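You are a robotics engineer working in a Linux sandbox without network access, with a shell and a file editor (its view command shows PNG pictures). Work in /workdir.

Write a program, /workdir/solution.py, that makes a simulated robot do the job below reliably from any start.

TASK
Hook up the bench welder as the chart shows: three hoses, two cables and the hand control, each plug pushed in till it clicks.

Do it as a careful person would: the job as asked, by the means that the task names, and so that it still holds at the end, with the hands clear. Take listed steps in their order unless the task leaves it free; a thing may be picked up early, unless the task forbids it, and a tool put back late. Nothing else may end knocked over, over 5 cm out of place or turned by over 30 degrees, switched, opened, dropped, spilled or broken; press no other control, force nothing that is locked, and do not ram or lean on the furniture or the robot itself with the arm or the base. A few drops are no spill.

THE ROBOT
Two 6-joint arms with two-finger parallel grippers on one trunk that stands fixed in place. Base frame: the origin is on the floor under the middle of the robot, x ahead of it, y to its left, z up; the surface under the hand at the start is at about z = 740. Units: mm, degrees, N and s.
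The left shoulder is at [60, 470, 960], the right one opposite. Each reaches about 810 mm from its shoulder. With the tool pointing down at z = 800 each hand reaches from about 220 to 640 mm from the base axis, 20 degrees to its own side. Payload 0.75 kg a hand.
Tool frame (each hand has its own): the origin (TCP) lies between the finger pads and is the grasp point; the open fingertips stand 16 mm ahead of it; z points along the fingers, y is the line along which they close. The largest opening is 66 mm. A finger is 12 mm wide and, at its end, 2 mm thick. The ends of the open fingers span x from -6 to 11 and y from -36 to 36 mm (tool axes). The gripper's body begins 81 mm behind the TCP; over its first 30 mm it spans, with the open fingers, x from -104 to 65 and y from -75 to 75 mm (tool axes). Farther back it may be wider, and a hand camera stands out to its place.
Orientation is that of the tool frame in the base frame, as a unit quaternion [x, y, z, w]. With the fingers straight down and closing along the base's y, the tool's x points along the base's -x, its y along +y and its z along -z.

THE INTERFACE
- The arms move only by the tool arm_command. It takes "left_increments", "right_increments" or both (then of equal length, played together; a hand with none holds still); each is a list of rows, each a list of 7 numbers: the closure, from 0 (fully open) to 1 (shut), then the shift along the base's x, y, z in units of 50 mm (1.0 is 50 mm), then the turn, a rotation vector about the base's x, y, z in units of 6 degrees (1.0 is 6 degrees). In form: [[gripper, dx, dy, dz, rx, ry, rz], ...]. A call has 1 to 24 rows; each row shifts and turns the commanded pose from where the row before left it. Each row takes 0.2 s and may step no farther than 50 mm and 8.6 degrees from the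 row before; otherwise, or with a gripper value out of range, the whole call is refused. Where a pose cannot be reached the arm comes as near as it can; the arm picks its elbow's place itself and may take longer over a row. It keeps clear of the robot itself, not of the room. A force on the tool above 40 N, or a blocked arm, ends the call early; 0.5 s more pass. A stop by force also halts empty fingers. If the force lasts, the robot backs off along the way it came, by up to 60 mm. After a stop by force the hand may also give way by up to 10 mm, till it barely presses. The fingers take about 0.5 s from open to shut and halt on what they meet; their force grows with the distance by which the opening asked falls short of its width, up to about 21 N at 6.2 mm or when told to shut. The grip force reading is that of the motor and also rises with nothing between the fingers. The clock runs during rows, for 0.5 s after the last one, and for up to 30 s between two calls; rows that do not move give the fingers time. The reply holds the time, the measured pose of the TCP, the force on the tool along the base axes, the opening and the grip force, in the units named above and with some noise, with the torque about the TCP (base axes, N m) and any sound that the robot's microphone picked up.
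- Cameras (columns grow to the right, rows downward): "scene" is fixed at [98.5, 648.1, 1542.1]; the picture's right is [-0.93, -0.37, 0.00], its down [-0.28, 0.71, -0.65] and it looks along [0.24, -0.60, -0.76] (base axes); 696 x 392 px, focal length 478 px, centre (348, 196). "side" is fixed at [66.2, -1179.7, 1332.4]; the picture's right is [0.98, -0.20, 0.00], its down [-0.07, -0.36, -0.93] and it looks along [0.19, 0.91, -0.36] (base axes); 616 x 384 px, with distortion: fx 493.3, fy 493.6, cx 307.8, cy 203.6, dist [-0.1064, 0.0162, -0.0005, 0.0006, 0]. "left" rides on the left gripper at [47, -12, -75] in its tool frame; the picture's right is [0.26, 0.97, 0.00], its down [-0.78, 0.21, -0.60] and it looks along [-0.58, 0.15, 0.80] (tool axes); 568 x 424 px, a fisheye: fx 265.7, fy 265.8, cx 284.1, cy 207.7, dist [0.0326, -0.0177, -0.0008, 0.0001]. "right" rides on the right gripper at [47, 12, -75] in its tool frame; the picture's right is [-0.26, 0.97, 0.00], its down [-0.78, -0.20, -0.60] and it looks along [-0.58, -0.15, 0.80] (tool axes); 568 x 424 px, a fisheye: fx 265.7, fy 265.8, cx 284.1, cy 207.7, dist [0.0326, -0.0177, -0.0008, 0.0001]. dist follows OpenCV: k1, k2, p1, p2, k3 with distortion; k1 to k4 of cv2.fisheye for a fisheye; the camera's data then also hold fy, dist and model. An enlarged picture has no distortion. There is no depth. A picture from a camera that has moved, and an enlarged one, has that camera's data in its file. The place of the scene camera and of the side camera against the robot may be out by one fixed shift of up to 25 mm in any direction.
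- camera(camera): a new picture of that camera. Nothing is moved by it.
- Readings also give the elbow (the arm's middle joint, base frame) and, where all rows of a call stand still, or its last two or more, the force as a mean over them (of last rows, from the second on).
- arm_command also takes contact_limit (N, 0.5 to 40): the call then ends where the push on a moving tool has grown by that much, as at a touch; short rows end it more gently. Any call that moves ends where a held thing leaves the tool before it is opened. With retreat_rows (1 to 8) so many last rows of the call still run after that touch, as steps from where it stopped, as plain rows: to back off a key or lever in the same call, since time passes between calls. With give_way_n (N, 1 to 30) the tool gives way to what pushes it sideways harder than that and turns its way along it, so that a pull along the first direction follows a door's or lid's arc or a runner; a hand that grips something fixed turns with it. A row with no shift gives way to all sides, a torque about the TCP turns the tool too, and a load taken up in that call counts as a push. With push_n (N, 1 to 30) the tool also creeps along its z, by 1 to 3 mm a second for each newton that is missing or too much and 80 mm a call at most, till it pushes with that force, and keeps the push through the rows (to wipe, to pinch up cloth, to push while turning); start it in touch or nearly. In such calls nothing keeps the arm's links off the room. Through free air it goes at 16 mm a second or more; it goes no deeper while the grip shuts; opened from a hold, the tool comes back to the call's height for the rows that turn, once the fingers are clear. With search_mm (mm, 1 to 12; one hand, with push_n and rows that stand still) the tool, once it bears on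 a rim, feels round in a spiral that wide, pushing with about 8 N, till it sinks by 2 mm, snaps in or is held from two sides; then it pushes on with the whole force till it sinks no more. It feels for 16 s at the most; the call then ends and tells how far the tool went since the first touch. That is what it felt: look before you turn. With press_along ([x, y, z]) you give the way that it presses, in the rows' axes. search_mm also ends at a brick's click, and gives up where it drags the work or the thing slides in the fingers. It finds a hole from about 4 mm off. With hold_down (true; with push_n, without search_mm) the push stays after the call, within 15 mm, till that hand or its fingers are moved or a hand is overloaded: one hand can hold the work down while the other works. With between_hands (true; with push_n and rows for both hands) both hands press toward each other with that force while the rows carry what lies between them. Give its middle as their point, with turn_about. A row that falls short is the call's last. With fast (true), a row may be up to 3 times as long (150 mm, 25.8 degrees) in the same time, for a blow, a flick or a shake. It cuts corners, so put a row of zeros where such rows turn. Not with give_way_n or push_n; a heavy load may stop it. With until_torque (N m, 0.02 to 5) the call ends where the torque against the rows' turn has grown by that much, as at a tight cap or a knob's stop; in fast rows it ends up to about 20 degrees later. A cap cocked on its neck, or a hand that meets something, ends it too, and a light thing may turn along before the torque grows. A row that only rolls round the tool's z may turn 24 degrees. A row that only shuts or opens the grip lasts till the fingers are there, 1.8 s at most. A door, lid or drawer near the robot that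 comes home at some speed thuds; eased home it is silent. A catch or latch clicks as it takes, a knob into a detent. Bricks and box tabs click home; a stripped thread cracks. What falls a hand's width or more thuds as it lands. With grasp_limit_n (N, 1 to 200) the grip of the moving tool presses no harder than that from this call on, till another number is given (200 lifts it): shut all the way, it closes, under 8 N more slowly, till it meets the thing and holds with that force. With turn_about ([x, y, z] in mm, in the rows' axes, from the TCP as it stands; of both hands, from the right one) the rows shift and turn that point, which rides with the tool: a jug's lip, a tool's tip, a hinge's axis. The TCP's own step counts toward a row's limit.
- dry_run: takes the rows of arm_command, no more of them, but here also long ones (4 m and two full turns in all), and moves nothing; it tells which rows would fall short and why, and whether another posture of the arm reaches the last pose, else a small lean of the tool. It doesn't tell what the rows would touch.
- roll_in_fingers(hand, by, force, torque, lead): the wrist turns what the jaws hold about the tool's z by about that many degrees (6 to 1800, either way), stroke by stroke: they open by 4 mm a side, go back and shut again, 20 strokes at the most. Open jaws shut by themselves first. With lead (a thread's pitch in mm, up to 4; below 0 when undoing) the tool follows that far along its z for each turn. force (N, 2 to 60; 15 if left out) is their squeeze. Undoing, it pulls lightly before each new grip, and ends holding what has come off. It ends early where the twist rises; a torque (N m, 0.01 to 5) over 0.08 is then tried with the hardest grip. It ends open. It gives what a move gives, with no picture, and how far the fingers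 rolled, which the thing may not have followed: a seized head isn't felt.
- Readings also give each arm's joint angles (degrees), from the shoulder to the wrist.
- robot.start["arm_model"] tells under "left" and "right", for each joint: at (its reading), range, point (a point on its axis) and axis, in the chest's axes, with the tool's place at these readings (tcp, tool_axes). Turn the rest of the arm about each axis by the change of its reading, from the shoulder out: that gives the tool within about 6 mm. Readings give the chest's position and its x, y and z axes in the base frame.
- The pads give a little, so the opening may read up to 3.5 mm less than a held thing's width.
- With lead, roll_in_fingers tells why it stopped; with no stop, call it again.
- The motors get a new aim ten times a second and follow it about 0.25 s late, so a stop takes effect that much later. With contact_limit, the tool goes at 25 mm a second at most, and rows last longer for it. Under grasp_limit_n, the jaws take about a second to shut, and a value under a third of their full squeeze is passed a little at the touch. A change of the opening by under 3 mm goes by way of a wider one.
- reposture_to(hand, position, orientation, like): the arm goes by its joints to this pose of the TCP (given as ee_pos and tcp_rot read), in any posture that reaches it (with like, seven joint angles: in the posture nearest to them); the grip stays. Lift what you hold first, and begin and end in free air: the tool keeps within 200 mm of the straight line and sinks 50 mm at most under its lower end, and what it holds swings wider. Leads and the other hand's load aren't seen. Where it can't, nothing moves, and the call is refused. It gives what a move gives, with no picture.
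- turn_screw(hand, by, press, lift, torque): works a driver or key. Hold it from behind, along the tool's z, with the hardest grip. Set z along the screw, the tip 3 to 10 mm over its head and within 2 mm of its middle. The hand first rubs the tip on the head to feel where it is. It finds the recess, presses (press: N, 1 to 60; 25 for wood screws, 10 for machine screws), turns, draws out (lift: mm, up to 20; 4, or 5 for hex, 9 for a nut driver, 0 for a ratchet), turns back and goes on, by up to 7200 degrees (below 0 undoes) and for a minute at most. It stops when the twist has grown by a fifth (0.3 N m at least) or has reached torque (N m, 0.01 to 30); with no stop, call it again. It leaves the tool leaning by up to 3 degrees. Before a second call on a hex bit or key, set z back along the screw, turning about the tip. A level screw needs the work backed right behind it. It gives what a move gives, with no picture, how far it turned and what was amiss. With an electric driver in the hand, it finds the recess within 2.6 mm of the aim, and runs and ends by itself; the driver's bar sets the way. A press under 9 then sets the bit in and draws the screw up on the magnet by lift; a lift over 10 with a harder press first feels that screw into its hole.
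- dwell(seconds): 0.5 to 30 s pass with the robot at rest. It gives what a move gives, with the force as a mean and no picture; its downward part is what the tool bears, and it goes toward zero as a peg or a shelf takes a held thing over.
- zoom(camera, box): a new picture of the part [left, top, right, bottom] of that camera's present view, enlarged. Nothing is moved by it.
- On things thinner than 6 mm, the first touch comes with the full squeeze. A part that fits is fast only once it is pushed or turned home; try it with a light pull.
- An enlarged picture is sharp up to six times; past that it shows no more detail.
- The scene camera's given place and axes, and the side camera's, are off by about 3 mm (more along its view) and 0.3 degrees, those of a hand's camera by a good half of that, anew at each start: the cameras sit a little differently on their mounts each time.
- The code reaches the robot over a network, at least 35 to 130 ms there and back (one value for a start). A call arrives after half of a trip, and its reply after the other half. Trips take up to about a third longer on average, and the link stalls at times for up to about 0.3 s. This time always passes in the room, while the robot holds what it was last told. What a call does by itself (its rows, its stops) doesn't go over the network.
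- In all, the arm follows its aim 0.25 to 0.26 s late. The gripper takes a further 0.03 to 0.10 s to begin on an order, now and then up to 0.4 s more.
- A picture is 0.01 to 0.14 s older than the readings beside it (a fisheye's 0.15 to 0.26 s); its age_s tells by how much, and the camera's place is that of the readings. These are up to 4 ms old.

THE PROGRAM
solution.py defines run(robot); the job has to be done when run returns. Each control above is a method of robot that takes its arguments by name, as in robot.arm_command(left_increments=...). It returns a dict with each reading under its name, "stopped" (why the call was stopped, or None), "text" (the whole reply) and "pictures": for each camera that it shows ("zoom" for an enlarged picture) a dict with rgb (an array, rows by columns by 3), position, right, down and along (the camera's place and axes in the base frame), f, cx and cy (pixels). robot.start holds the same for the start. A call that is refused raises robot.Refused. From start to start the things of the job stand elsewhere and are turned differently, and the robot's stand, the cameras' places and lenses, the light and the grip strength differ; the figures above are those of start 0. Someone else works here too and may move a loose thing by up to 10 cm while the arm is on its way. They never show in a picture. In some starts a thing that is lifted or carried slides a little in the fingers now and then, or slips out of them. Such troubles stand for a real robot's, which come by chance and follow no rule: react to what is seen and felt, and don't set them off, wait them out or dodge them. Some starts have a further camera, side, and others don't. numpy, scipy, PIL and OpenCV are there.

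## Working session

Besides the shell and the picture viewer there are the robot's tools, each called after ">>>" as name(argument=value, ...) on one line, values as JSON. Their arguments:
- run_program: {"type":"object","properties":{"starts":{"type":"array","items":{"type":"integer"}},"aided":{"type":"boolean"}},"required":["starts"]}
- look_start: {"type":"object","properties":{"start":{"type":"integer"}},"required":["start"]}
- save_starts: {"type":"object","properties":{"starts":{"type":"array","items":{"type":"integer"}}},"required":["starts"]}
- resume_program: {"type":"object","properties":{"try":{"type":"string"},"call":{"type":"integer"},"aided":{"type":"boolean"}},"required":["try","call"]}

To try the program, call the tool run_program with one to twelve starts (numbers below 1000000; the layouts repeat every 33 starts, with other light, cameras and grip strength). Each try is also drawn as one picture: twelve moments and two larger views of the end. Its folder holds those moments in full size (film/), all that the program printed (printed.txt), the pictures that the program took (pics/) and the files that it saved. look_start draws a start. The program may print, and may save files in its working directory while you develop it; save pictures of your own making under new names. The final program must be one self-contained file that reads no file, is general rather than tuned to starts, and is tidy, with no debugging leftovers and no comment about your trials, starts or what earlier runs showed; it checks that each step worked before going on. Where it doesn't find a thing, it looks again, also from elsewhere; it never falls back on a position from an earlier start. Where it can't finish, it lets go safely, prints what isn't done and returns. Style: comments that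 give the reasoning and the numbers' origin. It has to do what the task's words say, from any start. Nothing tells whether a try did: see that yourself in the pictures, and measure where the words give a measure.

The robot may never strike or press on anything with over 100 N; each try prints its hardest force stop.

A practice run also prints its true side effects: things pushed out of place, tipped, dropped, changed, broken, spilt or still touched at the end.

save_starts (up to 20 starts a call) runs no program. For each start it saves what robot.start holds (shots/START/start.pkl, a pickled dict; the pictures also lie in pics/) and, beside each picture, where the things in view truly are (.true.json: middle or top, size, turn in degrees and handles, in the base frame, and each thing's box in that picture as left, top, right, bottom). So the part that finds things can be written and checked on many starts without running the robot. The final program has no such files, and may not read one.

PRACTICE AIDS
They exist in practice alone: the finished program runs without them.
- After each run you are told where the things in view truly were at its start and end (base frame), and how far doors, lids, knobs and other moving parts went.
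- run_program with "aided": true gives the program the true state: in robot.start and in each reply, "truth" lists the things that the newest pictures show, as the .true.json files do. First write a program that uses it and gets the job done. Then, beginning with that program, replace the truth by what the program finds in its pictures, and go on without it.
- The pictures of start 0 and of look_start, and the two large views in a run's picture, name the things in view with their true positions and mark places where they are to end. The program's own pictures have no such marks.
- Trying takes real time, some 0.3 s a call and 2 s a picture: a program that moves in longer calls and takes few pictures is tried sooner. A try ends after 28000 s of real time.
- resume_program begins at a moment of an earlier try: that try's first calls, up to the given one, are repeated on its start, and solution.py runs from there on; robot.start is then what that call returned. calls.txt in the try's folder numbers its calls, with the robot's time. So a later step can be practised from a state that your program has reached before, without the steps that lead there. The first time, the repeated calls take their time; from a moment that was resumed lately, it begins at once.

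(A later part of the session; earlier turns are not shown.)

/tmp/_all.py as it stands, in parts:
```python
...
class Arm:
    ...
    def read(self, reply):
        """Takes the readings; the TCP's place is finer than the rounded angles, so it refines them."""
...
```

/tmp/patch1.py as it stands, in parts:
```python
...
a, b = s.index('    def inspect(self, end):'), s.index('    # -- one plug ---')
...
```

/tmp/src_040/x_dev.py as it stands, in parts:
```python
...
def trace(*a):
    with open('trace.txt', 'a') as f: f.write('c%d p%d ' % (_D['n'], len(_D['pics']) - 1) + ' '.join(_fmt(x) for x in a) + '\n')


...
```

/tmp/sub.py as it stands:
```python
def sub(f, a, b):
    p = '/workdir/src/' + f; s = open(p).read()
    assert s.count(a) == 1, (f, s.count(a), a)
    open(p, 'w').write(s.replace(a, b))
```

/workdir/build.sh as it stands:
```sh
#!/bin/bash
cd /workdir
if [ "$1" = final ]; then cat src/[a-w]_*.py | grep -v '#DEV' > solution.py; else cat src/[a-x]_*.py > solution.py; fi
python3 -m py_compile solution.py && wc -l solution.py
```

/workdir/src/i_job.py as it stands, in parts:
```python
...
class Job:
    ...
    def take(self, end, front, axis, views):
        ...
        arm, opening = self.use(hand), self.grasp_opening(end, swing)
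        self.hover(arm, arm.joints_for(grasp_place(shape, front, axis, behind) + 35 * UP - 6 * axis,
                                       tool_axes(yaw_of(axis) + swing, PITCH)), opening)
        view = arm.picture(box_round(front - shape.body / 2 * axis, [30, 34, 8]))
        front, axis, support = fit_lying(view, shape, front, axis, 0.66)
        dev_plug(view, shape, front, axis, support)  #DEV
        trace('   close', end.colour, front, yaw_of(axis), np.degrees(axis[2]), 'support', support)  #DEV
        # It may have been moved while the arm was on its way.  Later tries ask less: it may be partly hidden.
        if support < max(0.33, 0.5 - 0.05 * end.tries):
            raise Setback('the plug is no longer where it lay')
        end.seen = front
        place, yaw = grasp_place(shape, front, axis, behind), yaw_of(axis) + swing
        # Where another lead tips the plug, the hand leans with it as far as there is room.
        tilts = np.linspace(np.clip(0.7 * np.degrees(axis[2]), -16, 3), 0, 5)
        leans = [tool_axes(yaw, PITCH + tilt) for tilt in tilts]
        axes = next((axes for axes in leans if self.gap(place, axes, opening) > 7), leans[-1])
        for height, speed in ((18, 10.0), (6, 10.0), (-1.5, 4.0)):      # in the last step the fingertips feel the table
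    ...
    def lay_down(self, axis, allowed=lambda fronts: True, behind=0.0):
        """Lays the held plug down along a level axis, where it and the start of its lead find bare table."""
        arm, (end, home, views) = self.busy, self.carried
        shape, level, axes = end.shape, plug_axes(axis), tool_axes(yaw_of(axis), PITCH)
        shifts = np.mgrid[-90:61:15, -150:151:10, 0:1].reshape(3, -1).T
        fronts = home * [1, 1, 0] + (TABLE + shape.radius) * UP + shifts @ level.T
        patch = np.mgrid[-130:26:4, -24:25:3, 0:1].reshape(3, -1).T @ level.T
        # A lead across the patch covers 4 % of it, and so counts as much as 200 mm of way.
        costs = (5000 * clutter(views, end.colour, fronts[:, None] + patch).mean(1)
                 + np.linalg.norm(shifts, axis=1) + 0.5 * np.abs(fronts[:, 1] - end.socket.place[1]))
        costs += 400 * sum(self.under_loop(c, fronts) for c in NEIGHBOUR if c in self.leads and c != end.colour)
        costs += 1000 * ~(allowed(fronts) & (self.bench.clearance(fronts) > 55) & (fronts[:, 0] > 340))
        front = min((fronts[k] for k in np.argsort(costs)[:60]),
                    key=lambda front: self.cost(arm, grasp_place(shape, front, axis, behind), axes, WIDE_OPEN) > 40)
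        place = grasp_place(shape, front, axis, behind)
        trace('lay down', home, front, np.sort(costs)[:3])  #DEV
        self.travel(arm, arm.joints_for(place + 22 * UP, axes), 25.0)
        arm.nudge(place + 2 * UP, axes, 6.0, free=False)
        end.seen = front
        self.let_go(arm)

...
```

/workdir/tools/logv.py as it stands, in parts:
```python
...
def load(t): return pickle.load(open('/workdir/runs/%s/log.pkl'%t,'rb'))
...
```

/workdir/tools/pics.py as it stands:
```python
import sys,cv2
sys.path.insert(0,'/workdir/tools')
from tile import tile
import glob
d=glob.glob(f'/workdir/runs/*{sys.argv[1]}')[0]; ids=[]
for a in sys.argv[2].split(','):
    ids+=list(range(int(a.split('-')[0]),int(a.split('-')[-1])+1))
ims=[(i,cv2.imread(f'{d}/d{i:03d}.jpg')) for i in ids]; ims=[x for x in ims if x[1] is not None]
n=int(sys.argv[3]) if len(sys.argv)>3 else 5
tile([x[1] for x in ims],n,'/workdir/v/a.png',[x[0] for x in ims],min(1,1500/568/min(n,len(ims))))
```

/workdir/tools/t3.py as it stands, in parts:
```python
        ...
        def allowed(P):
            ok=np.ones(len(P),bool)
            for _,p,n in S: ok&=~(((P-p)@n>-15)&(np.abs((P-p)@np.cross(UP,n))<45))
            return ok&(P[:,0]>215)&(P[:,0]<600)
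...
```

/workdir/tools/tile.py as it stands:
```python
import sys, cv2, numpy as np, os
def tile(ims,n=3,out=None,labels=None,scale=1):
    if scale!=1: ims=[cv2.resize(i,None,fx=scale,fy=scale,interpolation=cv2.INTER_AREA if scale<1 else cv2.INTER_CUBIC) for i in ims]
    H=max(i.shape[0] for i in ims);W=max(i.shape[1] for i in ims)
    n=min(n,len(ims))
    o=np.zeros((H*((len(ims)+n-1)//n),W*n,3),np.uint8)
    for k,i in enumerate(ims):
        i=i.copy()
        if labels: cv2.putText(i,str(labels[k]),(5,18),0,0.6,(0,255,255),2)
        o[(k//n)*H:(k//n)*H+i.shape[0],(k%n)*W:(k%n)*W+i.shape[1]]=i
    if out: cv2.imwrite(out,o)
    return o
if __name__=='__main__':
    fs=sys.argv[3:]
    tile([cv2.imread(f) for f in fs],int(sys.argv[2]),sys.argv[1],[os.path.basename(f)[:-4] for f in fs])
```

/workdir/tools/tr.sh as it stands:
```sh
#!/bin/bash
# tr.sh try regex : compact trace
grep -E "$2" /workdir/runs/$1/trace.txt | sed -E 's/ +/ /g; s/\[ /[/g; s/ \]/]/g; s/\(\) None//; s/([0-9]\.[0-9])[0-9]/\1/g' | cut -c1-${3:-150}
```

View /workdir/runs/042_start410/film.png

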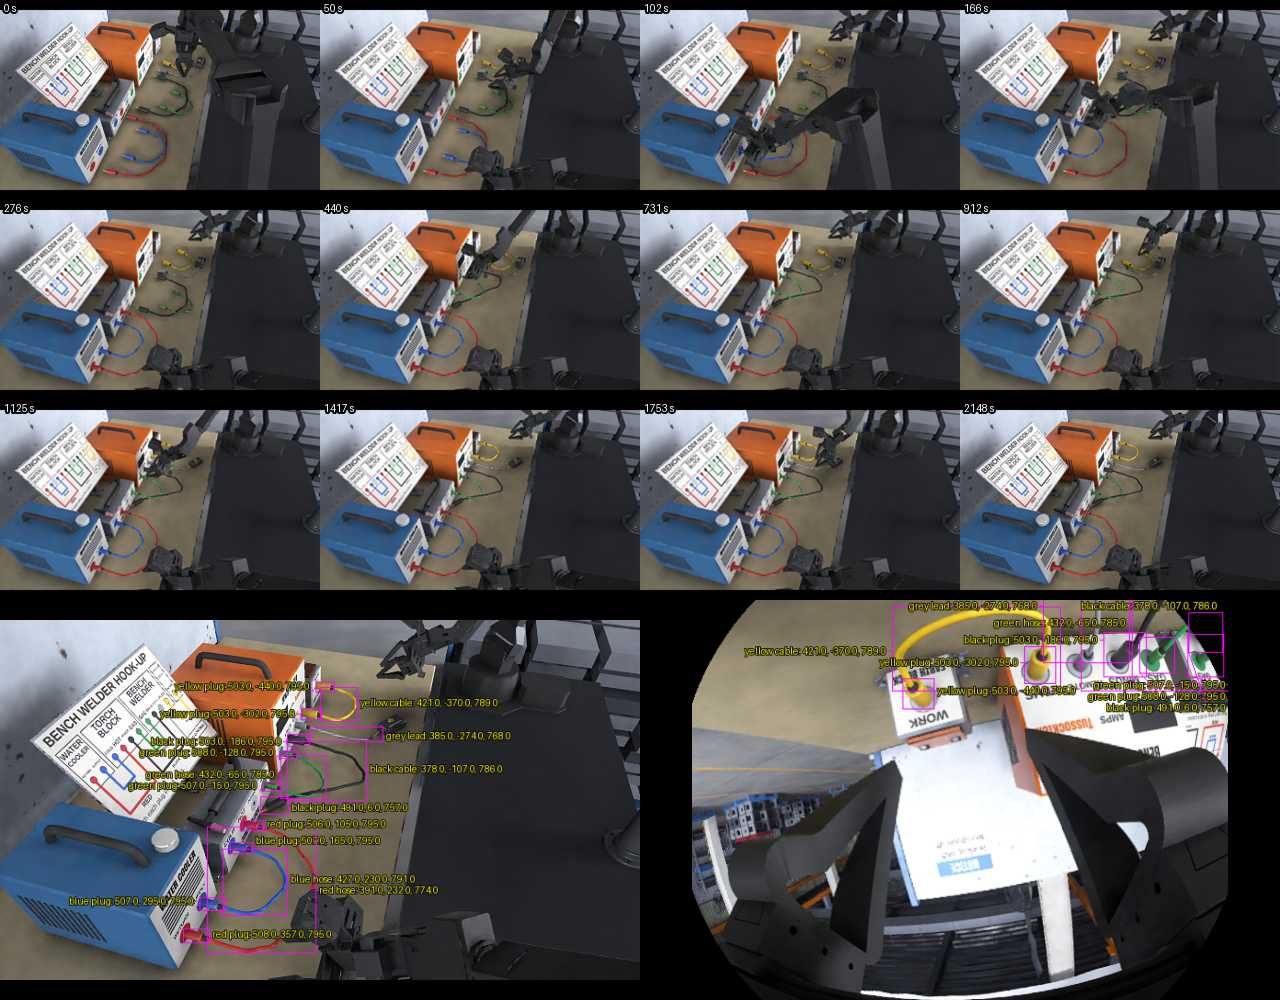

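```bash
cd /workdir && python3 tools/pics.py 042_start410 34,35,36,40,41,42,43,46,47,51,52,53 4; tools/tr.sh 042_start410 '^c(15[2-9]|18[5-9]|19[0-4]|24[0-9]|28[4-9]|29[0-9]|3[0-2][0-9]) ' 150
```

```text
c152 p33 inspect red HOT [-1.4 0.0 0.2] 0.7 hole [-0.3 2.1 -1.7] empty False DONE
c152 p33 ===== green GAS try 0 [514.9 -20.9 795.]
c154 p34 plug green 0 [382.9 -12.4 744.7] -17.9 -5.0 score 1.3 support 0.7 merit 0.3 lead aslant
c158 p35 plug green 0 [346. -121.1 746.4] -17.6 0.1 score 1.5 support 0.6 merit 0.2 aslant
c158 p35 plug black 0 [470.0 30.5 747.4] -5.6 0.5 score 1.4 support 0.5 merit 0.1 lead aslant
c158 p35 neighbour [470.0 30.5 747.4] on top False covered True shadow False
c158 p35 plug black 0 [449.8 -204.7 746.5] -4.4 -0.2 score 1.2 support 0.5 merit 0.1 lead aslant
c158 p35 plug black 0 [516.8 -359.8 760.2] 102.4 10.1 score 0.7 support 0.3 merit -0.4 lead aslant
c158 p35 neighbour [449.8 -204.7 746.5] on top False covered False shadow False
c158 p35 plan 1.9 right 0 0
c185 p39 inspect green GAS [-1.1 0.1 0.3] 0.7 hole [-0.6 -0.6 -1.1] empty False DONE
c185 p39 ===== green GAS try 0 [513.4 -133.5 795.]
c187 p40 plug green 0 [336.7 -142.5 744.6] -71.1 -5.8 score 0.8 support 0.4 merit -0.2 lead aslant
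c187 p40 plug green 13 [335.3 -142.1 746.0] -69.8 -6.9 score 0.8 support 0.3 merit -0.3 lead aslant
c187 p40 plug green 26 [328.6 -139.1 752.1] -42.8 -28.1 score 1.0 support 0.3 merit -0.2 aslant
c187 p40 plug green 26 [467.0 20.3 752.8] 17.5 -26.3 score 0.6 support 0.3 merit -0.6 
c189 p41 plug green 0 [337.0 -142.8 744.3] -71.8 -4.3 score 0.9 support 0.4 merit -0.1 lead aslant
c189 p41 plug green 13 [335.9 -142.0 745.0] -65.0 -11.9 score 0.8 support 0.3 merit -0.3 lead aslant
c189 p41 plug green 13 [487.8 18.7 747.4] 25.0 -21.7 score 0.6 support 0.4 merit -0.5 lead 
c189 p41 plug green 26 [329.6 -140.4 751.1] -44.1 -26.6 score 1.0 support 0.3 merit -0.2 aslant
c189 p41 plug green 26 [474.0 12.0 754.0] 22.0 -18.9 score 0.6 support 0.3 merit -0.6 lead 
c191 p42 plug green 0 [336.4 -142.7 745.2] -71.0 -2.8 score 1.2 support 0.4 merit 0.0 aslant
c191 p42 plug green 13 [333.8 -141.8 749.9] -69.1 -7.5 score 1.2 support 0.4 merit -0.1 aslant
c191 p42 plug green 26 [333.5 -139.9 749.3] -61.1 -23.2 score 1.2 support 0.3 merit -0.1 aslant
c191 p42 plug black 0 [465.4 -218.2 747.5] -12.4 -0.4 score 1.0 support 0.3 merit -0.0 lead aslant
c191 p42 plug black 0 [414.7 -203.9 756.9] 155.9 1.4 score 0.8 support 0.3 merit -0.3 aslant
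c191 p42 plug black 0 [466.3 -217.6 746.2] -10.1 0.0 score 1.1 support 0.5 merit 0.1 lead aslant
c191 p42 neighbour [466.3 -217.6 746.2] on top False covered False shadow False
c191 p42 plan 24.5 right 0 0
c194 p43 close green [334.6 -144.2 746.9] -70.4 -4.1 support 0.5
c240 p50 inspect green GAS [-2.5 0.0 0.8] 0.7 hole [-0.1 -0.5 -1.6] empty False DONE
c240 p50 ===== black POWER try 0 [515.5 39.0 795.]
c243 p51 plug black 0 [506.6 28.3 745.9] 46.1 -10.9 score 0.9 support 0.5 merit 0.0 lead aslant
c243 p51 plug black 13 [506.3 28.2 746.0] 45.8 -11.2 score 1.2 support 0.5 merit 0.0 lead aslant
c243 p51 plug black 26 [503.7 34.3 757.6] 5.3 -32.1 score 1.0 support 0.4 merit -0.1 lead 
c243 p51 plug black 26 [529.7 106.1 747.1] 13.7 -27.6 score 0.8 support 0.5 merit -0.2 lead 
c246 p52 plug black 0 [494.7 -245.9 748.0] 9.6 0.0 score 1.1 support 0.4 merit 0.0 lead aslant
c246 p52 plug black 13 [486.6 -243.5 751.1] 8.1 -3.1 score 1.0 support 0.4 merit -0.1 lead aslant
c246 p52 plug black 13 [513.6 -358.0 753.2] 101.2 -21.8 score 0.7 support 0.2 merit -0.6 aslant
c246 p52 plug black 13 [428.8 -241.4 756.0] 165.8 -18.5 score 0.6 support 0.1 merit -0.7 aslant
c246 p52 plug black 26 [530.0 -375.0 756.1] -19.7 -16.3 score 1.0 support 0.4 merit -0.1 lead aslant
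c246 p52 plug black 26 [457.2 -245.1 756.0] -14.4 -25.5 score 1.0 support 0.3 merit -0.2 lead 
c246 p52 plug black 26 [490.2 -240.5 752.2] -11.0 -29.3 score 0.7 support 0.4 merit -0.4 lead 
c246 p52 plug black 26 [513.2 -72.6 753.9] 22.9 -30.2 score 0.6 support 0.4 merit -0.5 lead 
c246 p52 plan 73.8 right -8 0
c249 p53 close black [500.2 27.0 747.6] 44.1 -12.5 support 0.5
c249 p53 SETBACK the plug is no longer where it lay
c284 p59 inspect black MINUS [0.7 -0.0 -0.6] 0.6 hole [-0.1 -1.1 -1.3] empty False DONE
c284 p59 ===== black POWER try 1 [515.5 39.0 795.]
c286 p60 inspect black POWER [-5.9 0.3 -0.6] 0.0 hole [-1.1 -0.4 -1.1] empty True OPEN
c288 p61 plug black 0 [477.9 -8.0 756.5] -136.3 13.2 score 0.8 support 0.4 merit -0.2 aslant
c288 p61 plug black 13 [504.7 15.9 743.2] 38.1 -22.2 score 0.9 support 0.5 merit -0.2 aslant
c288 p61 plug black 13 [425.5 -57.8 752.] 18.2 -13.0 score 0.7 support 0.2 merit -0.6 aslant
c288 p61 plug black 13 [470.6 -33.4 757.1] 15.7 -0.6 score 0.6 support 0.1 merit -0.8 lead aslant
c288 p61 plug black 26 [482.0 -6.0 754.4] -23.4 -31.7 score 0.9 support 0.3 merit -0.2 aslant
c288 p61 plug black 26 [416.3 -61.8 752.8] 1.3 -31.0 score 0.6 support 0.3 merit -0.6 aslant
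c288 p61 plug black 26 [519.7 100.8 751.3] 24.4 -30.0 score 0.6 support 0.5 merit -0.4 lead 
c290 p62 plug black 0 [489.6 -8.6 754.5] -126.2 15.7 score 0.8 support 0.4 merit -0.2 lead aslant
c290 p62 plug black 13 [518.9 -7.9 742.7] -5.4 -21.1 score 0.9 support 0.5 merit -0.1 lead 
c290 p62 plug black 13 [475.9 -91.3 745.6] -26.0 -12.0 score 0.6 support 0.1 merit -0.7 aslant
c290 p62 plug black 13 [390.2 -128.4 749.0] 7.7 -12.8 score 0.6 support 0.2 merit -0.7 aslant
c290 p62 plug black 13 [415.7 -88.4 750.0] 17.7 -6.3 score 0.6 support 0.1 merit -0.8 aslant
c290 p62 plug black 26 [493.8 -5.6 752.6] -6.0 -23.0 score 1.0 support 0.5 merit -0.1 lead 
c290 p62 plug black 26 [438.4 -86.9 757.8] -27.6 -28.3 score 0.9 support 0.2 merit -0.4 
c290 p62 plug black 26 [392.5 -101.5 749.6] -26.5 -26.3 score 0.8 support 0.2 merit -0.5 
c290 p62 plug black 26 [355.3 -135.9 756.6] -41.4 -31.6 score 0.6 support 0.2 merit -0.6 
c293 p63 plug black 0 [479.5 -4.7 756.4] -134.9 14.2 score 0.8 support 0.4 merit -0.2 aslant
c293 p63 plug black 13 [506.1 19.5 745.5] 37.7 -19.6 score 0.8 support 0.5 merit -0.1 aslant
c293 p63 plug black 13 [421.7 -55.6 750.7] 13.9 -23.7 score 0.7 support 0.4 merit -0.5 aslant
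c293 p63 plug black 13 [474.8 -33.1 748.0] 4.4 -18.1 score 0.6 support 0.2 merit -0.7 lead aslant
c293 p63 plug black 26 [499.7 4.9 750.3] 13.7 -25.7 score 0.9 support 0.4 merit -0.2 lead 
c293 p63 plug black 26 [520.1 42.8 751.7] 9.0 -29.0 score 0.7 support 0.5 merit -0.2 lead 
c293 p63 plug black 26 [417.0 -54.2 756.2] 9.8 -27.1 score 0.7 support 0.3 merit -0.5 aslant
c293 p63 plug black 26 [520.5 106.2 751.5] 22.7 -28.4 score 0.6 support 0.5 merit -0.4 
c295 p64 plug black 26 [520.8 203.7 756.7] 15.6 -24.1 score 0.7 support 0.4 merit -0.4 
c297 p65 plug black 26 [522.2 54.5 751.3] -16.3 -27.0 score 0.9 support 0.3 merit -0.4 
c300 p66 plug black 13 [507.9 7.6 745.9] 21.0 -21.3 score 0.6 support 0.5 merit -0.4 lead 
c300 p66 plug black 26 [462.7 -203.6 755.3] -17.1 -18.2 score 0.8 support 0.3 merit -0.4 
c300 p66 plug black 26 [455.6 6.4 753.0] 25.0 -16.6 score 0.7 support 0.3 merit -0.4 
c300 p66 plug black 26 [484.8 -166.8 756.3] -12.6 -32.4 score 0.7 support 0.6 merit -0.3 
c302 p67 plug black 13 [337.0 -153.9 755.8] 120.0 -4.1 score 0.6 support 0.1 merit -0.8 aslant
c302 p67 plug black 26 [347.8 -174.0 755.8] 83.7 -25.4 score 0.7 support 0.0 merit -0.9 aslant
c302 p67 plug black 26 [490.3 -226.7 750.8] -23.9 -27.6 score 0.6 support 0.2 merit -0.6 
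c307 p69 plug black 13 [495.2 207.4 754.2] 169.5 -21.2 score 0.6 support 0.2 merit -0.7 aslant
c307 p69 plug black 26 [518.1 190.0 754.7] -31.2 -29.9 score 0.8 support 0.2 merit -0.4 lead aslant
c310 p70 plug black 13 [490.2 -373.5 762.4] 142.0 -2.2 score 0.6 support 0.3 merit -0.6 aslant
c310 p70 plug black 26 [509.9 -382.4 754.1] -14.6 -28.4 score 0.9 support 0.3 merit -0.3 lead aslant
c310 p70 plug black 26 [473.6 -175.9 756.3] 8.2 -23.1 score 0.8 support 0.4 merit -0.3 
c310 p70 plug black 26 [340.3 -53.7 748.8] 50.8 -26.7 score 0.7 support 0.2 merit -0.6 
c312 p71 plug black 13 [492.6 16.7 748.2] 43.7 -22.7 score 0.7 support 0.6 merit -0.2 
c312 p71 plug black 26 [484.0 8.9 752.8] 45.0 -24.6 score 0.8 support 0.6 merit -0.1 lead 
c312 p71 plug black 26 [466.8 -342.2 744.3] 132.4 -23.8 score 0.7 support 0.2 merit -0.7 lead aslant
c312 p71 plug black 26 [469.7 -183.0 758.9] 177.3 -25.3 score 0.6 support 0.2 merit -0.7 lead aslant
c312 p71 SETBACK the plug was not found
c312 p71 ===== black POWER try 2 [515.5 39.0 795.]
c314 p72 inspect black POWER [-6.5 -0.1 -3.7] 0.1 hole [-1.4 -0.1 -1.1] empty True OPEN
c317 p73 plug black 0 [504.0 28.5 749.9] 59.3 -0.7 score 1.2 support 0.4 merit 0.0 lead aslant
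c317 p73 plug black 13 [503.3 18.0 745.4] 38.0 -19.3 score 1.2 support 0.6 merit 0.1 lead aslant
c317 p73 plug black 13 [438.1 -62.2 750.5] 10.5 -18.5 score 0.7 support 0.2 merit -0.6 aslant
c317 p73 plug black 26 [497.7 19.6 747.3] 38.8 -22.3 score 1.2 support 0.5 merit -0.0 lead aslant
c317 p73 plug black 26 [428.9 -61.7 756.3] -0.8 -26.1 score 0.7 support 0.2 merit -0.6 aslant
c317 p73 plan 38.2 right 0 0
c321 p74 close black [492.6 11.3 752.4] 27.1 -28.3 support 0.4
c323 p74 SETBACK the hand came down on something
c326 p74 ===== black POWER try 3 [515.5 39.0 795.]
c328 p75 inspect black POWER [-12.5 0.0 -2.2] 0.1 hole [-1.3 -0.3 -1.3] empty True OPEN
```

View /workdir/v/a.png

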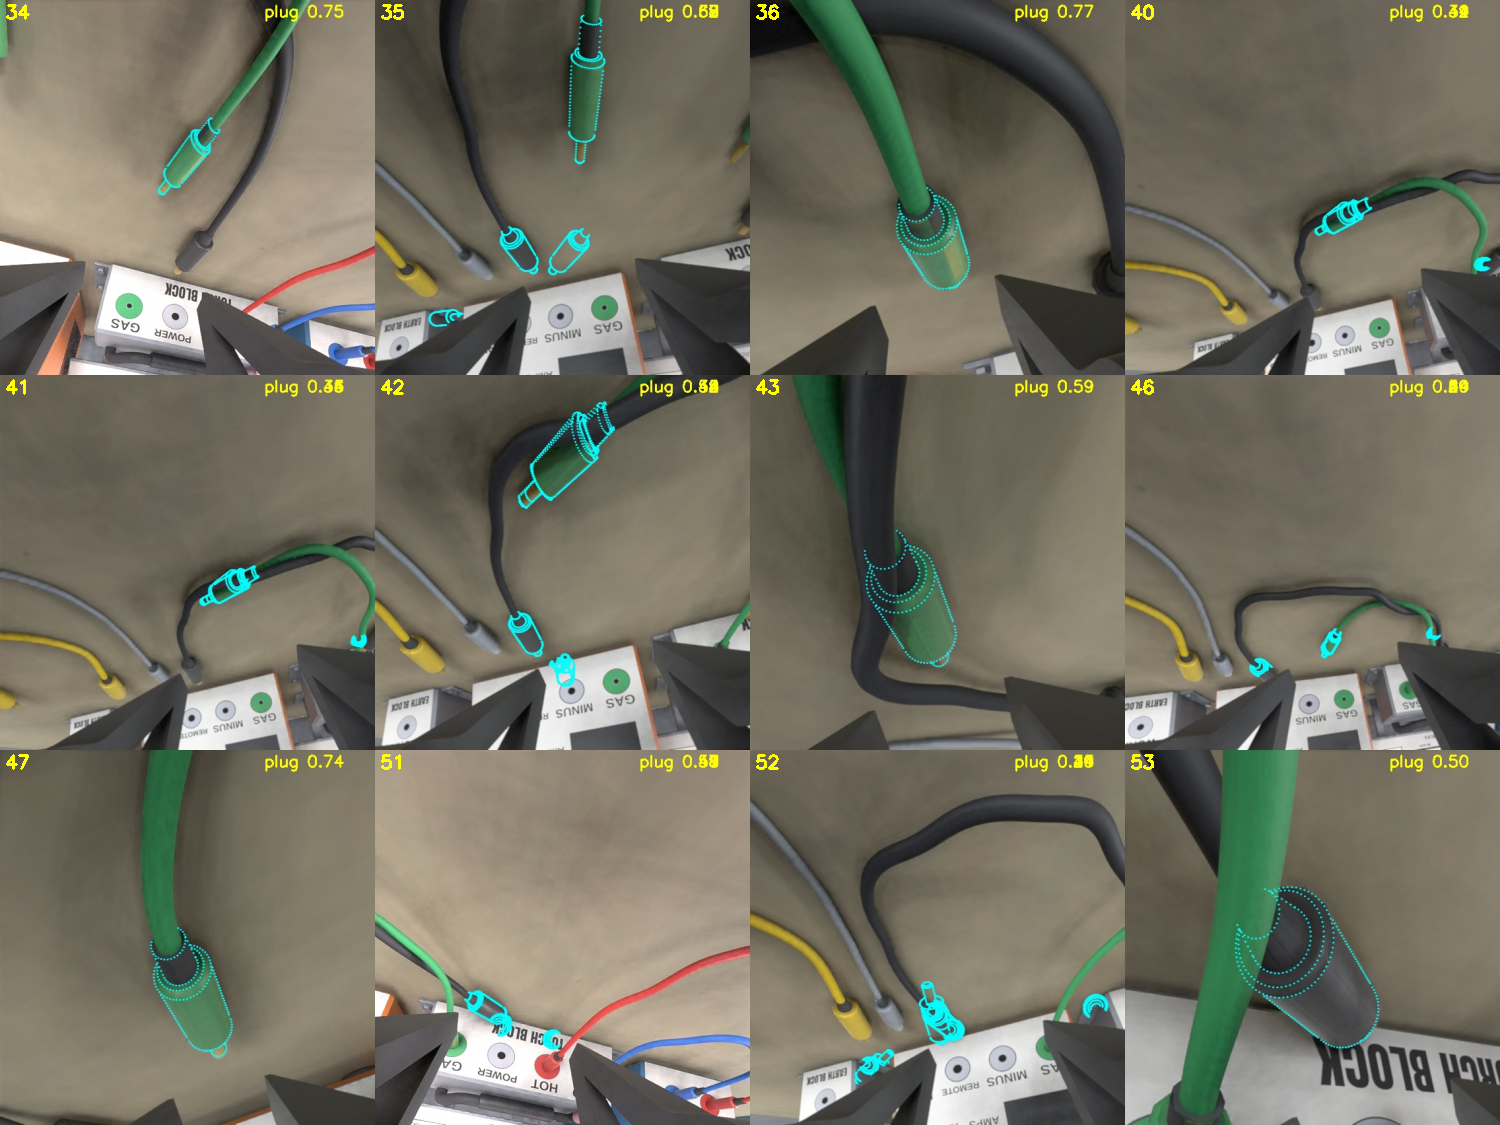

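```bash
cd /workdir && for d in runs/03[3-9]_* runs/04*; do s=${d##*start}; l=$((s%33)); if [ $l = 14 ] || [ $l = 12 ] || [ $l = 22 ]; then t=${d#runs/}; echo "== $t (layout $l) $(tail -1 $d/printed.txt | cut -c1-60)"; if [ $l = 14 ]; then c=black; else c=red; fi; tools/tr.sh $t "SETBACK|OVER|close $c" 100 | head -14; fi; done
```

```text
== 033_start88 (layout 22) All eleven plugs have clicked and are still in.
c100 p26 SETBACK the plug was not found
c113 p32 close red [499.4 173.8 749.6] 4.5 0.1 support 0.7
c168 p48 close red [479.4 482.9 749.6] -4.4 -15.2 support 0.8
c171 p48 SETBACK the arm was stopped
c181 p51 close red [479.7 483.4 749.2] -5.1 -15.2 support 0.7
c184 p51 SETBACK the arm was stopped
c217 p64 close red [479.4 483.5 749.4] -5.3 -15.2 support 0.8
== 034_start80 (layout 14) All eleven plugs have clicked and are still in.
c229 p47 close black [496.0 42.6 749.2] 10.2 -0.0 support 0.7
c260 p52 close black [493.2 -238.3 748.7] 11.8 -0.3 support 0.7
== 035_start111 (layout 12) All eleven plugs have clicked and are still in.
c96 p25 close red [433.5 519.7 747.6] -10.6 0.0 support 0.7
c124 p30 close red [451.2 166.0 747.5] -49.0 -0.3 support 0.7
c279 p56 SETBACK the arm was stopped
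== 035_start113 (layout 14) All eleven plugs have clicked and are still in.
c219 p47 close black [500.8 71.1 748.3] 46.4 0.1 support 0.6
c248 p52 close black [492.8 -240.3 749.0] 12.1 -0.2 support 0.7
== 035_start121 (layout 22) Not done: the red plug is not in the water cooler's RETURN s
c99 p26 SETBACK the plug was not found
c112 p32 close red [498.3 172.9 749.6] 3.8 -0.1 support 0.7
c166 p48 close red [478.8 483.1 749.3] -2.5 -15.6 support 0.8
c175 p49 SETBACK the plug lies badly in the fingers
c188 p51 SETBACK the arm was stopped
c196 p53 SETBACK the arm was stopped
c433 p103 SETBACK the plug lies out of reach
c438 p105 SETBACK the arm was stopped
c446 p107 SETBACK the arm was stopped
c477 p120 SETBACK the plug lies out of reach
c482 p122 SETBACK the arm was stopped
c491 p125 close red [511.6 535.8 750.1] 27.0 -0.0 support 0.8
c493 p125 SETBACK the arm was stopped
c495 p125 SETBACK in recovery the arm was stopped
== 036_start121 (layout 22) All eleven plugs have clicked and are still in.
c99 p26 SETBACK the plug was not found
c113 p32 close red [498.4 174.7 749.4] 5.4 0.0 support 0.7
c166 p48 close red [478.5 482.3 749.6] -1.4 -15.6 support 0.7
== 036_start144 (layout 12) Not done: the red plug is not in the torch block's HOT socke
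c124 p35 close red [437.5 513.8 747.8] -15.4 -15.2 support 0.7
c144 p37 SETBACK the plug did not click
c164 p42 SETBACK the plug was not found
c173 p46 close red [430.3 589.0 747.9] 30.1 -0.2 support 0.7
c201 p51 SETBACK the plug lies out of reach
c205 p53 SETBACK the plug lies out of reach
c209 p55 SETBACK the plug lies out of reach
c441 p105 SETBACK the plug lies out of reach
c445 p107 SETBACK the plug lies out of reach
c449 p109 SETBACK the plug lies out of reach
c477 p122 SETBACK the plug lies out of reach
c481 p124 SETBACK the plug lies out of reach
c485 p126 SETBACK the plug lies out of reach
== 036_start154 (layout 22) All eleven plugs have clicked and are still in.
c100 p26 SETBACK the plug was not found
c114 p32 close red [498.3 174.2 749.7] 6.7 0.0 support 0.7
c165 p47 SETBACK the plug was not found
c191 p59 SETBACK the plug lies out of reach
c221 p72 close red [478.5 482.2 749.3] -3.1 -15.4 support 0.7
== 036_start187 (layout 22) All eleven plugs have clicked and are still in.
c98 p26 SETBACK the plug was not found
c112 p32 close red [498.8 174.2 749.8] 5.1 -0.1 support 0.7
c165 p48 close red [479.3 482.7 749.4] -4.0 -15.3 support 0.8
== 036_start220 (layout 22) All eleven plugs have clicked and are still in.
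c97 p26 SETBACK the plug was not found
c111 p32 close red [499.4 175.9 749.3] 5.3 -0.0 support 0.8
c165 p48 close red [479.6 487.8 749.2] -2.2 -15.3 support 0.8
c355 p80 SETBACK the arm was stopped
== 036_start253 (layout 22) All eleven plugs have clicked and are still in.
c99 p26 SETBACK the plug was not found
c113 p32 close red [499.7 176.2 749.4] 4.5 0.0 support 0.7
c167 p48 close red [478.7 488.2 749.3] -3.2 -15.4 support 0.8
== 036_start286 (layout 22) All eleven plugs have clicked and are still in.
c97 p26 SETBACK the plug was not found
c111 p32 close red [500.2 175.9 749.2] 5.8 0.0 support 0.8
c164 p48 close red [479.4 482.5 749.0] -4.7 -15.5 support 0.8
== 037_start144 (layout 12) All eleven plugs have clicked and are still in.
c107 p26 close red [431.4 520.9 748.1] -9.2 -0.1 support 0.7
c136 p31 close red [451.3 164.5 745.8] -48.7 0.3 support 0.6
c139 p31 SETBACK the arm was stopped
c150 p34 close red [449.3 166.8 748.0] -48.4 -0.4 support 0.7
c153 p34 SETBACK the arm was stopped
c164 p37 close red [449.8 166.1 747.7] -48.2 -0.1 support 0.6
c169 p37 SETBACK the fingers do not hold the plug
c180 p40 close red [448.1 153.8 748.0] -41.1 -0.4 support 0.7
c336 p67 SETBACK the arm was stopped
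== 037_start177 (layout 12) All eleven plugs have clicked and are still in.
c103 p27 SETBACK the plug was not found
c119 p33 close red [447.7 187.2 747.3] -32.2 -0.2 support 0.6
c149 p39 close red [439.6 515.4 747.4] -21.9 -15.5 support 0.8
c305 p65 SETBACK the arm was stopped
== 037_start210 (layout 12) All eleven plugs have clicked and are still in.
c104 p27 SETBACK the plug was not found
c120 p33 close red [445.2 218.6 748.2] -6.1 -0.2 support 0.8
c151 p39 close red [439.2 514.8 747.5] -22.2 -15.6 support 0.8
== 037_start243 (layout 12) All eleven plugs have clicked and are still in.
c104 p27 SETBACK the plug was not found
c120 p33 close red [444.3 220.7 748.5] -4.6 -0.0 support 0.7
c150 p39 close red [437.1 513.1 747.8] -23.7 -15.7 support 0.8
== 037_start276 (layout 12) All eleven plugs have clicked and are still in.
c103 p27 SETBACK the plug was not found
c119 p33 close red [446.6 186.6 748.0] -33.0 -0.3 support 0.7
c149 p39 close red [438.4 515.2 747.4] -21.0 -15.7 support 0.8
== 037_start309 (layout 12) All eleven plugs have clicked and are still in.
c119 p34 SETBACK the plug was not found
c134 p40 close red [446.0 184.9 748.5] -33.2 -0.4 support 0.7
c164 p46 close red [436.6 516.1 747.8] -23.5 -15.8 support 0.7
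== 037_start319 (layout 22) All eleven plugs have clicked and are still in.
c103 p28 SETBACK the plug was not found
c117 p34 close red [497.2 173.3 749.8] 2.4 -0.0 support 0.7
c170 p50 close red [477.3 484.3 749.6] -3.2 -15.2 support 0.8
== 038_start144 (layout 12) All eleven plugs have clicked and are still in.
c111 p28 SETBACK the plug was not found
c127 p34 close red [443.4 222.2 748.7] -2.8 -0.0 support 0.7
c138 p34 SETBACK the plug lies too near a unit
c155 p40 close red [437.6 514.9 747.5] -21.1 -15.3 support 0.7
c187 p46 close red [448.0 171.4 748.7] -47.5 -0.4 support 0.7
c287 p62 SETBACK the plug lies too near a unit
c436 p87 SETBACK the plug lies too near a unit
== 038_start319 (layout 22) All eleven plugs have clicked and are still in.
c99 p26 SETBACK the plug was not found
c113 p32 close red [497.7 171.7 749.0] 3.6 0.0 support 0.8
c124 p32 SETBACK the plug lies too near a unit
c141 p38 SETBACK the plug was not found
c157 p45 close red [501.5 102.9 748.8] -44.5 -0.0 support 0.8
c207 p60 SETBACK the plug was not found
c237 p73 close red [487.1 483.3 743.6] -0.0 -11.7 support 0.5
c257 p75 SETBACK the plug did not click
c347 p88 SETBACK the plug lies too near a unit
c491 p112 SETBACK the plug lies too near a unit
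c558 p133 close red [297.0 583.7 748.6] 86.6 -0.0 support 0.7
== 039_start342 (layout 12) All eleven plugs have clicked and are still in.
c101 p27 SETBACK the plug was not found
c117 p33 close red [447.4 185.7 748.2] -33.5 -0.2 support 0.7
c149 p39 close red [438.3 516.0 747.4] -24.5 -15.7 support 0.8
== 039_start344 (layout 14) All eleven plugs have clicked and are still in.
c225 p49 close black [499.9 70.5 749.1] 45.0 0.0 support 0.7
c254 p54 close black [491.7 -240.1 749.1] 11.2 -0.1 support 0.6
== 039_start352 (layout 22) All eleven plugs have clicked and are still in.
c101 p28 SETBACK the plug was not found
c115 p34 close red [499. 171.2 749.6] 3.5 -0.2 support 0.7
c170 p50 close red [479.6 482.8 749.3] -4.9 -15.1 support 0.8
== 039_start375 (layout 12) All eleven plugs have clicked and are still in.
c98 p25 close red [433.5 520. 747.7] -9.4 0.1 support 0.8
c128 p30 close red [449.3 164.3 747.6] -48.6 -0.5 support 0.7
c284 p56 SETBACK the arm was stopped
== 039_start385 (layout 22) All eleven plugs have clicked and are still in.
c100 p26 SETBACK the plug was not found
c114 p32 close red [498.7 173.7 749.2] 3.5 -0.2 support 0.7
c168 p48 close red [478.6 484.2 749.9] -4.7 -15.3 support 0.7
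c188 p50 SETBACK the plug did not click
c207 p55 close red [491.8 559.7 749.6] 24.9 0.6 support 0.6
== 039_start418 (layout 22) All eleven plugs have clicked and are still in.
c106 p27 SETBACK the plug was not found
c120 p33 close red [499.2 174.9 749.2] 5.6 0.0 support 0.8
c173 p49 close red [478.5 486.6 749.1] -1.7 -15.4 support 0.8
== 042_start408 (layout 12) All eleven plugs have clicked and are still in.
c100 p25 close red [432.2 521.7 748.2] -10.6 0.2 support 0.8
c129 p30 close red [445.8 219.6 748.2] -2.2 -0.0 support 0.8
== 042_start410 (layout 14) Not done: the black plug is not in the torch block's POWER s
c202 p44 SETBACK the plug lies badly in the fingers
c206 p44 SETBACK in recovery the arm was stopped
c249 p53 close black [500.2 27.0 747.6] 44.1 -12.5 support 0.5
c249 p53 SETBACK the plug is no longer where it lay
c260 p56 close black [493.3 -247.9 749.3] 6.8 -0.2 support 0.6
c312 p71 SETBACK the plug was not found
c321 p74 close black [492.6 11.3 752.4] 27.1 -28.3 support 0.4
c323 p74 SETBACK the hand came down on something
c354 p86 SETBACK the plug was not found
c356 p87 OVER grey REMOTE [449.0 -293.8 748.5] -310.8 1.0
c527 p129 SETBACK the plug was not found
c555 p141 SETBACK the plug was not found
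c583 p153 SETBACK the plug was not found
c633 p176 SETBACK the plug was not found
== 042_start451 (layout 22) All eleven plugs have clicked and are still in.
c102 p28 SETBACK the plug was not found
c116 p34 close red [500.1 175.4 749.8] 3.9 0.1 support 0.8
c169 p50 close red [479.1 484.9 749.8] -4.5 -15.0 support 0.7
```

```bash
cd /workdir && cat > tools/crop.py <<'EOF'
import sys, cv2, numpy as np, pickle
tiles=[]
for s in map(int,sys.argv[1].split(',')):
    st=pickle.load(open(f'shots/{s}/start.pkl','rb'))['pictures']['scene']
    # top view of the table from the scene camera
    X,Y=np.meshgrid(np.arange(620,170,-1.0),np.arange(600,-500,-1.0),indexing='ij')
    P=np.dstack([X,Y,np.full_like(X,745)])-st['position']
    c=[P@np.array(st[k]) for k in ('right','down','along')]
    u,v=st['cx']+st['f']*c[0]/c[2], st['cy']+st['f']*c[1]/c[2]
    t=cv2.remap(np.ascontiguousarray(st['rgb'][...,::-1]),np.float32(u),np.float32(v),cv2.INTER_CUBIC)
    cv2.putText(t,str(s),(3,28),0,1,(0,0,255),2); tiles.append(t)
cv2.imwrite('v/a.png',np.vstack(tiles))
EOF
python3 tools/crop.py 14,22,24
```

```text
(no output)
```

View /workdir/v/a.png

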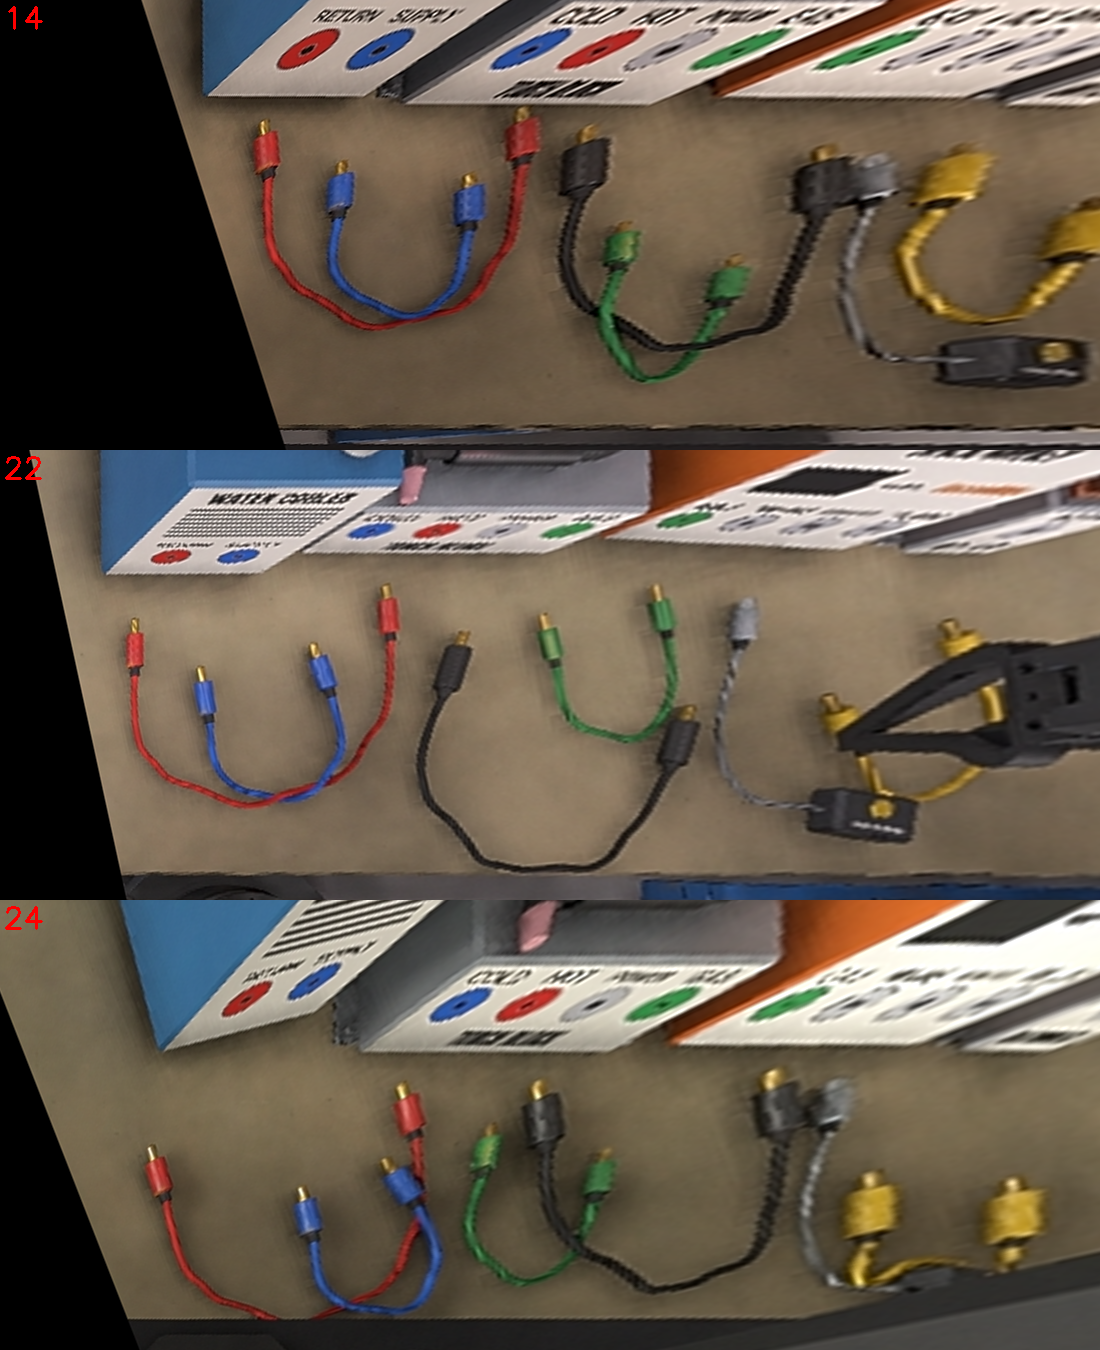

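```bash
cd /workdir && cat > tools/t14.py <<'EOF'
import glob,re,numpy as np
num=r'-?\d+\.?\d*(?:e-?\d+)?'
rows=[];lays=[]
for f in sorted(glob.glob('runs/03[3-9]_*/trace.txt')+glob.glob('runs/04*/trace.txt')):
    L=open(f).read().splitlines(); socks={}; cur=None; done={}
    for i,l in enumerate(L):
        if '=====' in l:
            w=l.split(); cur=(w[3],tuple(map(float,re.findall(num,l[l.index('['):])))); tr=int(w[6])
        if 'inspect' in l and l.endswith('DONE') and cur and l.split()[3]==cur[0]:
            done.setdefault(cur[0],cur[1])
        if ' close ' in l:
            s=float(l.split()[-1])
            if s<0.56:
                prev=[x for x in L[max(0,i-40):i] if ' plug '+l.split()[3] in x]
                p=np.array(list(map(float,re.findall(num,l[l.index('['):l.index(']')]))))
                d=min([np.linalg.norm(p-np.array(list(map(float,re.findall(num,x[x.index('['):x.index(']')]))))) for x in prev],default=-1)
                nxt=next((x for x in L[i+1:] if 'SETBACK' in x or 'snap' in x or 'lay down' in x),'')
                rows.append((s,f.split('/')[1],l.split()[1],l.split()[3],tr,round(d,1),' '.join(nxt.split()[2:9])))
        if 'lay down' in l:
            v=np.array(list(map(float,re.findall(num,l[l.index('['):])))[:6])
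            if cur[0] in done and not any('OVER' in x for x in L[i-12:i]):
                m=np.array(done[cur[0]]); 
                lays.append((f.split('/')[1],cur[0],'span %.0f'%np.linalg.norm(m-cur[1]),'home %.0f'%np.linalg.norm((v[:3]-m)[:2]),'to %.0f'%np.linalg.norm((v[3:]-m)[:2]),' '.join(L[i+1].split()[2:16])[:70]))
for r in sorted(rows): print(*r)
print()
for r in lays: print(*r)
EOF
python3 tools/t14.py
```

```text
0.14 039_start354 p44 green 0 6.9 SETBACK the plug is no longer where
0.33 039_start354 p53 black 0 12.1 SETBACK the plug is no longer where
0.4 039_start354 p66 black 1 10.8 SETBACK the plug is no longer where
0.44 042_start410 p74 black 2 6.9 SETBACK the hand came down on something
0.5 042_start410 p53 black 0 6.4 SETBACK the plug is no longer where
0.53 033_start15 p45 black 0 1.8 SETBACK the arm was stopped

033_start18 green span 118 home 123 to 148 ===== green GAS try 1 [492.51 -32.41 795. ]
034_start28 black span 234 home 243 to 243 ===== black MINUS try 1 [532.11 -85.09 795. ]
034_start30 green span 122 home 129 to 121 ===== green GAS try 2 [531.61 -82.94 795. ]
035_start105 green span 117 home 151 to 142 ===== green GAS try 2 [515.24 87.33 795. ]
035_start105 green span 117 home 153 to 145 ===== green GAS try 3 [515.24 87.33 795. ]
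035_start121 red span 245 home 279 to 292 ===== red RETURN try 2 [489.19 450.23 795. ]
038_start319 red span 245 home 279 to 281 ===== green GAS try 0 [514.69 85.73 795. ]
039_start385 red span 245 home 279 to 283 ===== red RETURN try 2 [488.54 451.27 795. ]
040_start336 blue span 134 home 226 to 190 EVENT None stopped in row 6 (left hand): the held thing left the tool;
040_start369 red span 235 home 293 to 260 ===== red HOT try 1 [514.76 206.02 795. ]
042_start402 red span 235 home 296 to 262 ===== red HOT try 1 [515.42 208.89 795. ]
042_start410 green span 113 home 218 to 255 EVENT None stopped in row 6 (right hand): the held thing left the tool
```

```bash
cd /tmp && cat > p1.py <<'EOF'
from sub import sub
f='/workdir/src/i_job.py'
sub(f,"""        if support < max(0.33, 0.5 - 0.05 * end.tries):""","""        if support < max(0.33, 0.45 - 0.03 * end.tries):""")
sub(f,"""        shifts = np.mgrid[-90:61:15, -150:151:10, 0:1].reshape(3, -1).T""","""        shifts = np.mgrid[-90:106:15, -150:151:10, 0:1].reshape(3, -1).T""")
sub(f,"""        costs += 1000 * ~(allowed(fronts)""","""        # A lead that is in at its other end reaches some 30 mm beyond its own socket; farther, it tugs the plug away.
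        for socket in (other.socket for other in self.leads[end.colour] if other.done):
            reach = np.linalg.norm(socket.place - end.socket.place) + 30
            costs += 15 * np.maximum(np.linalg.norm((fronts - socket.place)[:, :2], axis=1) - reach, 0)
        costs += 1000 * ~(allowed(fronts)""")
EOF
python3 p1.py && cd /workdir && ./build.sh && python3 -m py_compile solution.py && awk 'length>120 && !/#DEV/' src/[a-w]*.py; grep -n "def lay_down" -A28 src/i_job.py
```

```text
Traceback (most recent call last):
  File "/tmp/p1.py", line 3, in <module>
    sub(f,"""        if support < max(0.33, 0.5 - 0.05 * end.tries):""","""        if support < max(0.33, 0.45 - 0.03 * end.tries):""")
    ~~~^^^^^^^^^^^^^^^^^^^^^^^^^^^^^^^^^^^^^^^^^^^^^^^^^^^^^^^^^^^^^^^^^^^^^^^^^^^^^^^^^^^^^^^^^^^^^^^^^^^^^^^^^^^^^^^^^^^^^^^^^^^^^^^^
  File "/tmp/sub.py", line 2, in sub
    p = '/workdir/src/' + f; s = open(p).read()
                                 ~~~~^^^
FileNotFoundError: [Errno 2] No such file or directory: '/workdir/src//workdir/src/i_job.py'
grep: src/i_job.py: No such file or directory
```

```bash
cd /tmp && sed -i "s#f='/workdir/src/i_job.py'#f='i_job.py'#" p1.py && python3 p1.py && cd /workdir && ./build.sh && python3 -m py_compile solution.py && awk 'length>120 && !/#DEV/' src/[a-w]*.py; grep -n "def lay_down" -A28 src/i_job.py
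```

```text
1638 solution.py
339:    def lay_down(self, axis, allowed=lambda fronts: True, behind=0.0):
340-        """Lays the held plug down along a level axis, where it and the start of its lead find bare table."""
341-        arm, (end, home, views) = self.busy, self.carried
342-        shape, level, axes = end.shape, plug_axes(axis), tool_axes(yaw_of(axis), PITCH)
343-        shifts = np.mgrid[-90:106:15, -150:151:10, 0:1].reshape(3, -1).T
344-        fronts = home * [1, 1, 0] + (TABLE + shape.radius) * UP + shifts @ level.T
345-        patch = np.mgrid[-130:26:4, -24:25:3, 0:1].reshape(3, -1).T @ level.T
346-        # A lead across the patch covers 4 % of it, and so counts as much as 200 mm of way.
347-        costs = (5000 * clutter(views, end.colour, fronts[:, None] + patch).mean(1)
348-                 + np.linalg.norm(shifts, axis=1) + 0.5 * np.abs(fronts[:, 1] - end.socket.place[1]))
349-        costs += 400 * sum(self.under_loop(c, fronts) for c in NEIGHBOUR if c in self.leads and c != end.colour)
350-        # A lead that is in at its other end reaches some 30 mm beyond its own socket; farther, it tugs the plug away.
351-        for socket in (other.socket for other in self.leads[end.colour] if other.done):
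352-            reach = np.linalg.norm(socket.place - end.socket.place) + 30
353-            costs += 15 * np.maximum(np.linalg.norm((fronts - socket.place)[:, :2], axis=1) - reach, 0)
354-        costs += 1000 * ~(allowed(fronts) & (self.bench.clearance(fronts) > 55) & (fronts[:, 0] > 340))
355-        front = min((fronts[k] for k in np.argsort(costs)[:60]),
356-                    key=lambda front: self.cost(arm, grasp_place(shape, front, axis, behind), axes, WIDE_OPEN) > 40)
357-        place = grasp_place(shape, front, axis, behind)
358-        trace('lay down', home, front, np.sort(costs)[:3])  #DEV
359-        self.travel(arm, arm.joints_for(place + 22 * UP, axes), 25.0)
360-        arm.nudge(place + 2 * UP, axes, 6.0, free=False)
361-        end.seen = front
362-        self.let_go(arm)
363-
364-    def pull_out(self, end, front, axis):
365-        """Takes a plug that is only part way in from its socket, with a fresh grip."""
366-        arm, shape, inward = self.busy, end.shape, end.socket.inward
367-        axes, place = plug_axes(axis) @ LEVEL, grasp_place(shape, front, axis)
```

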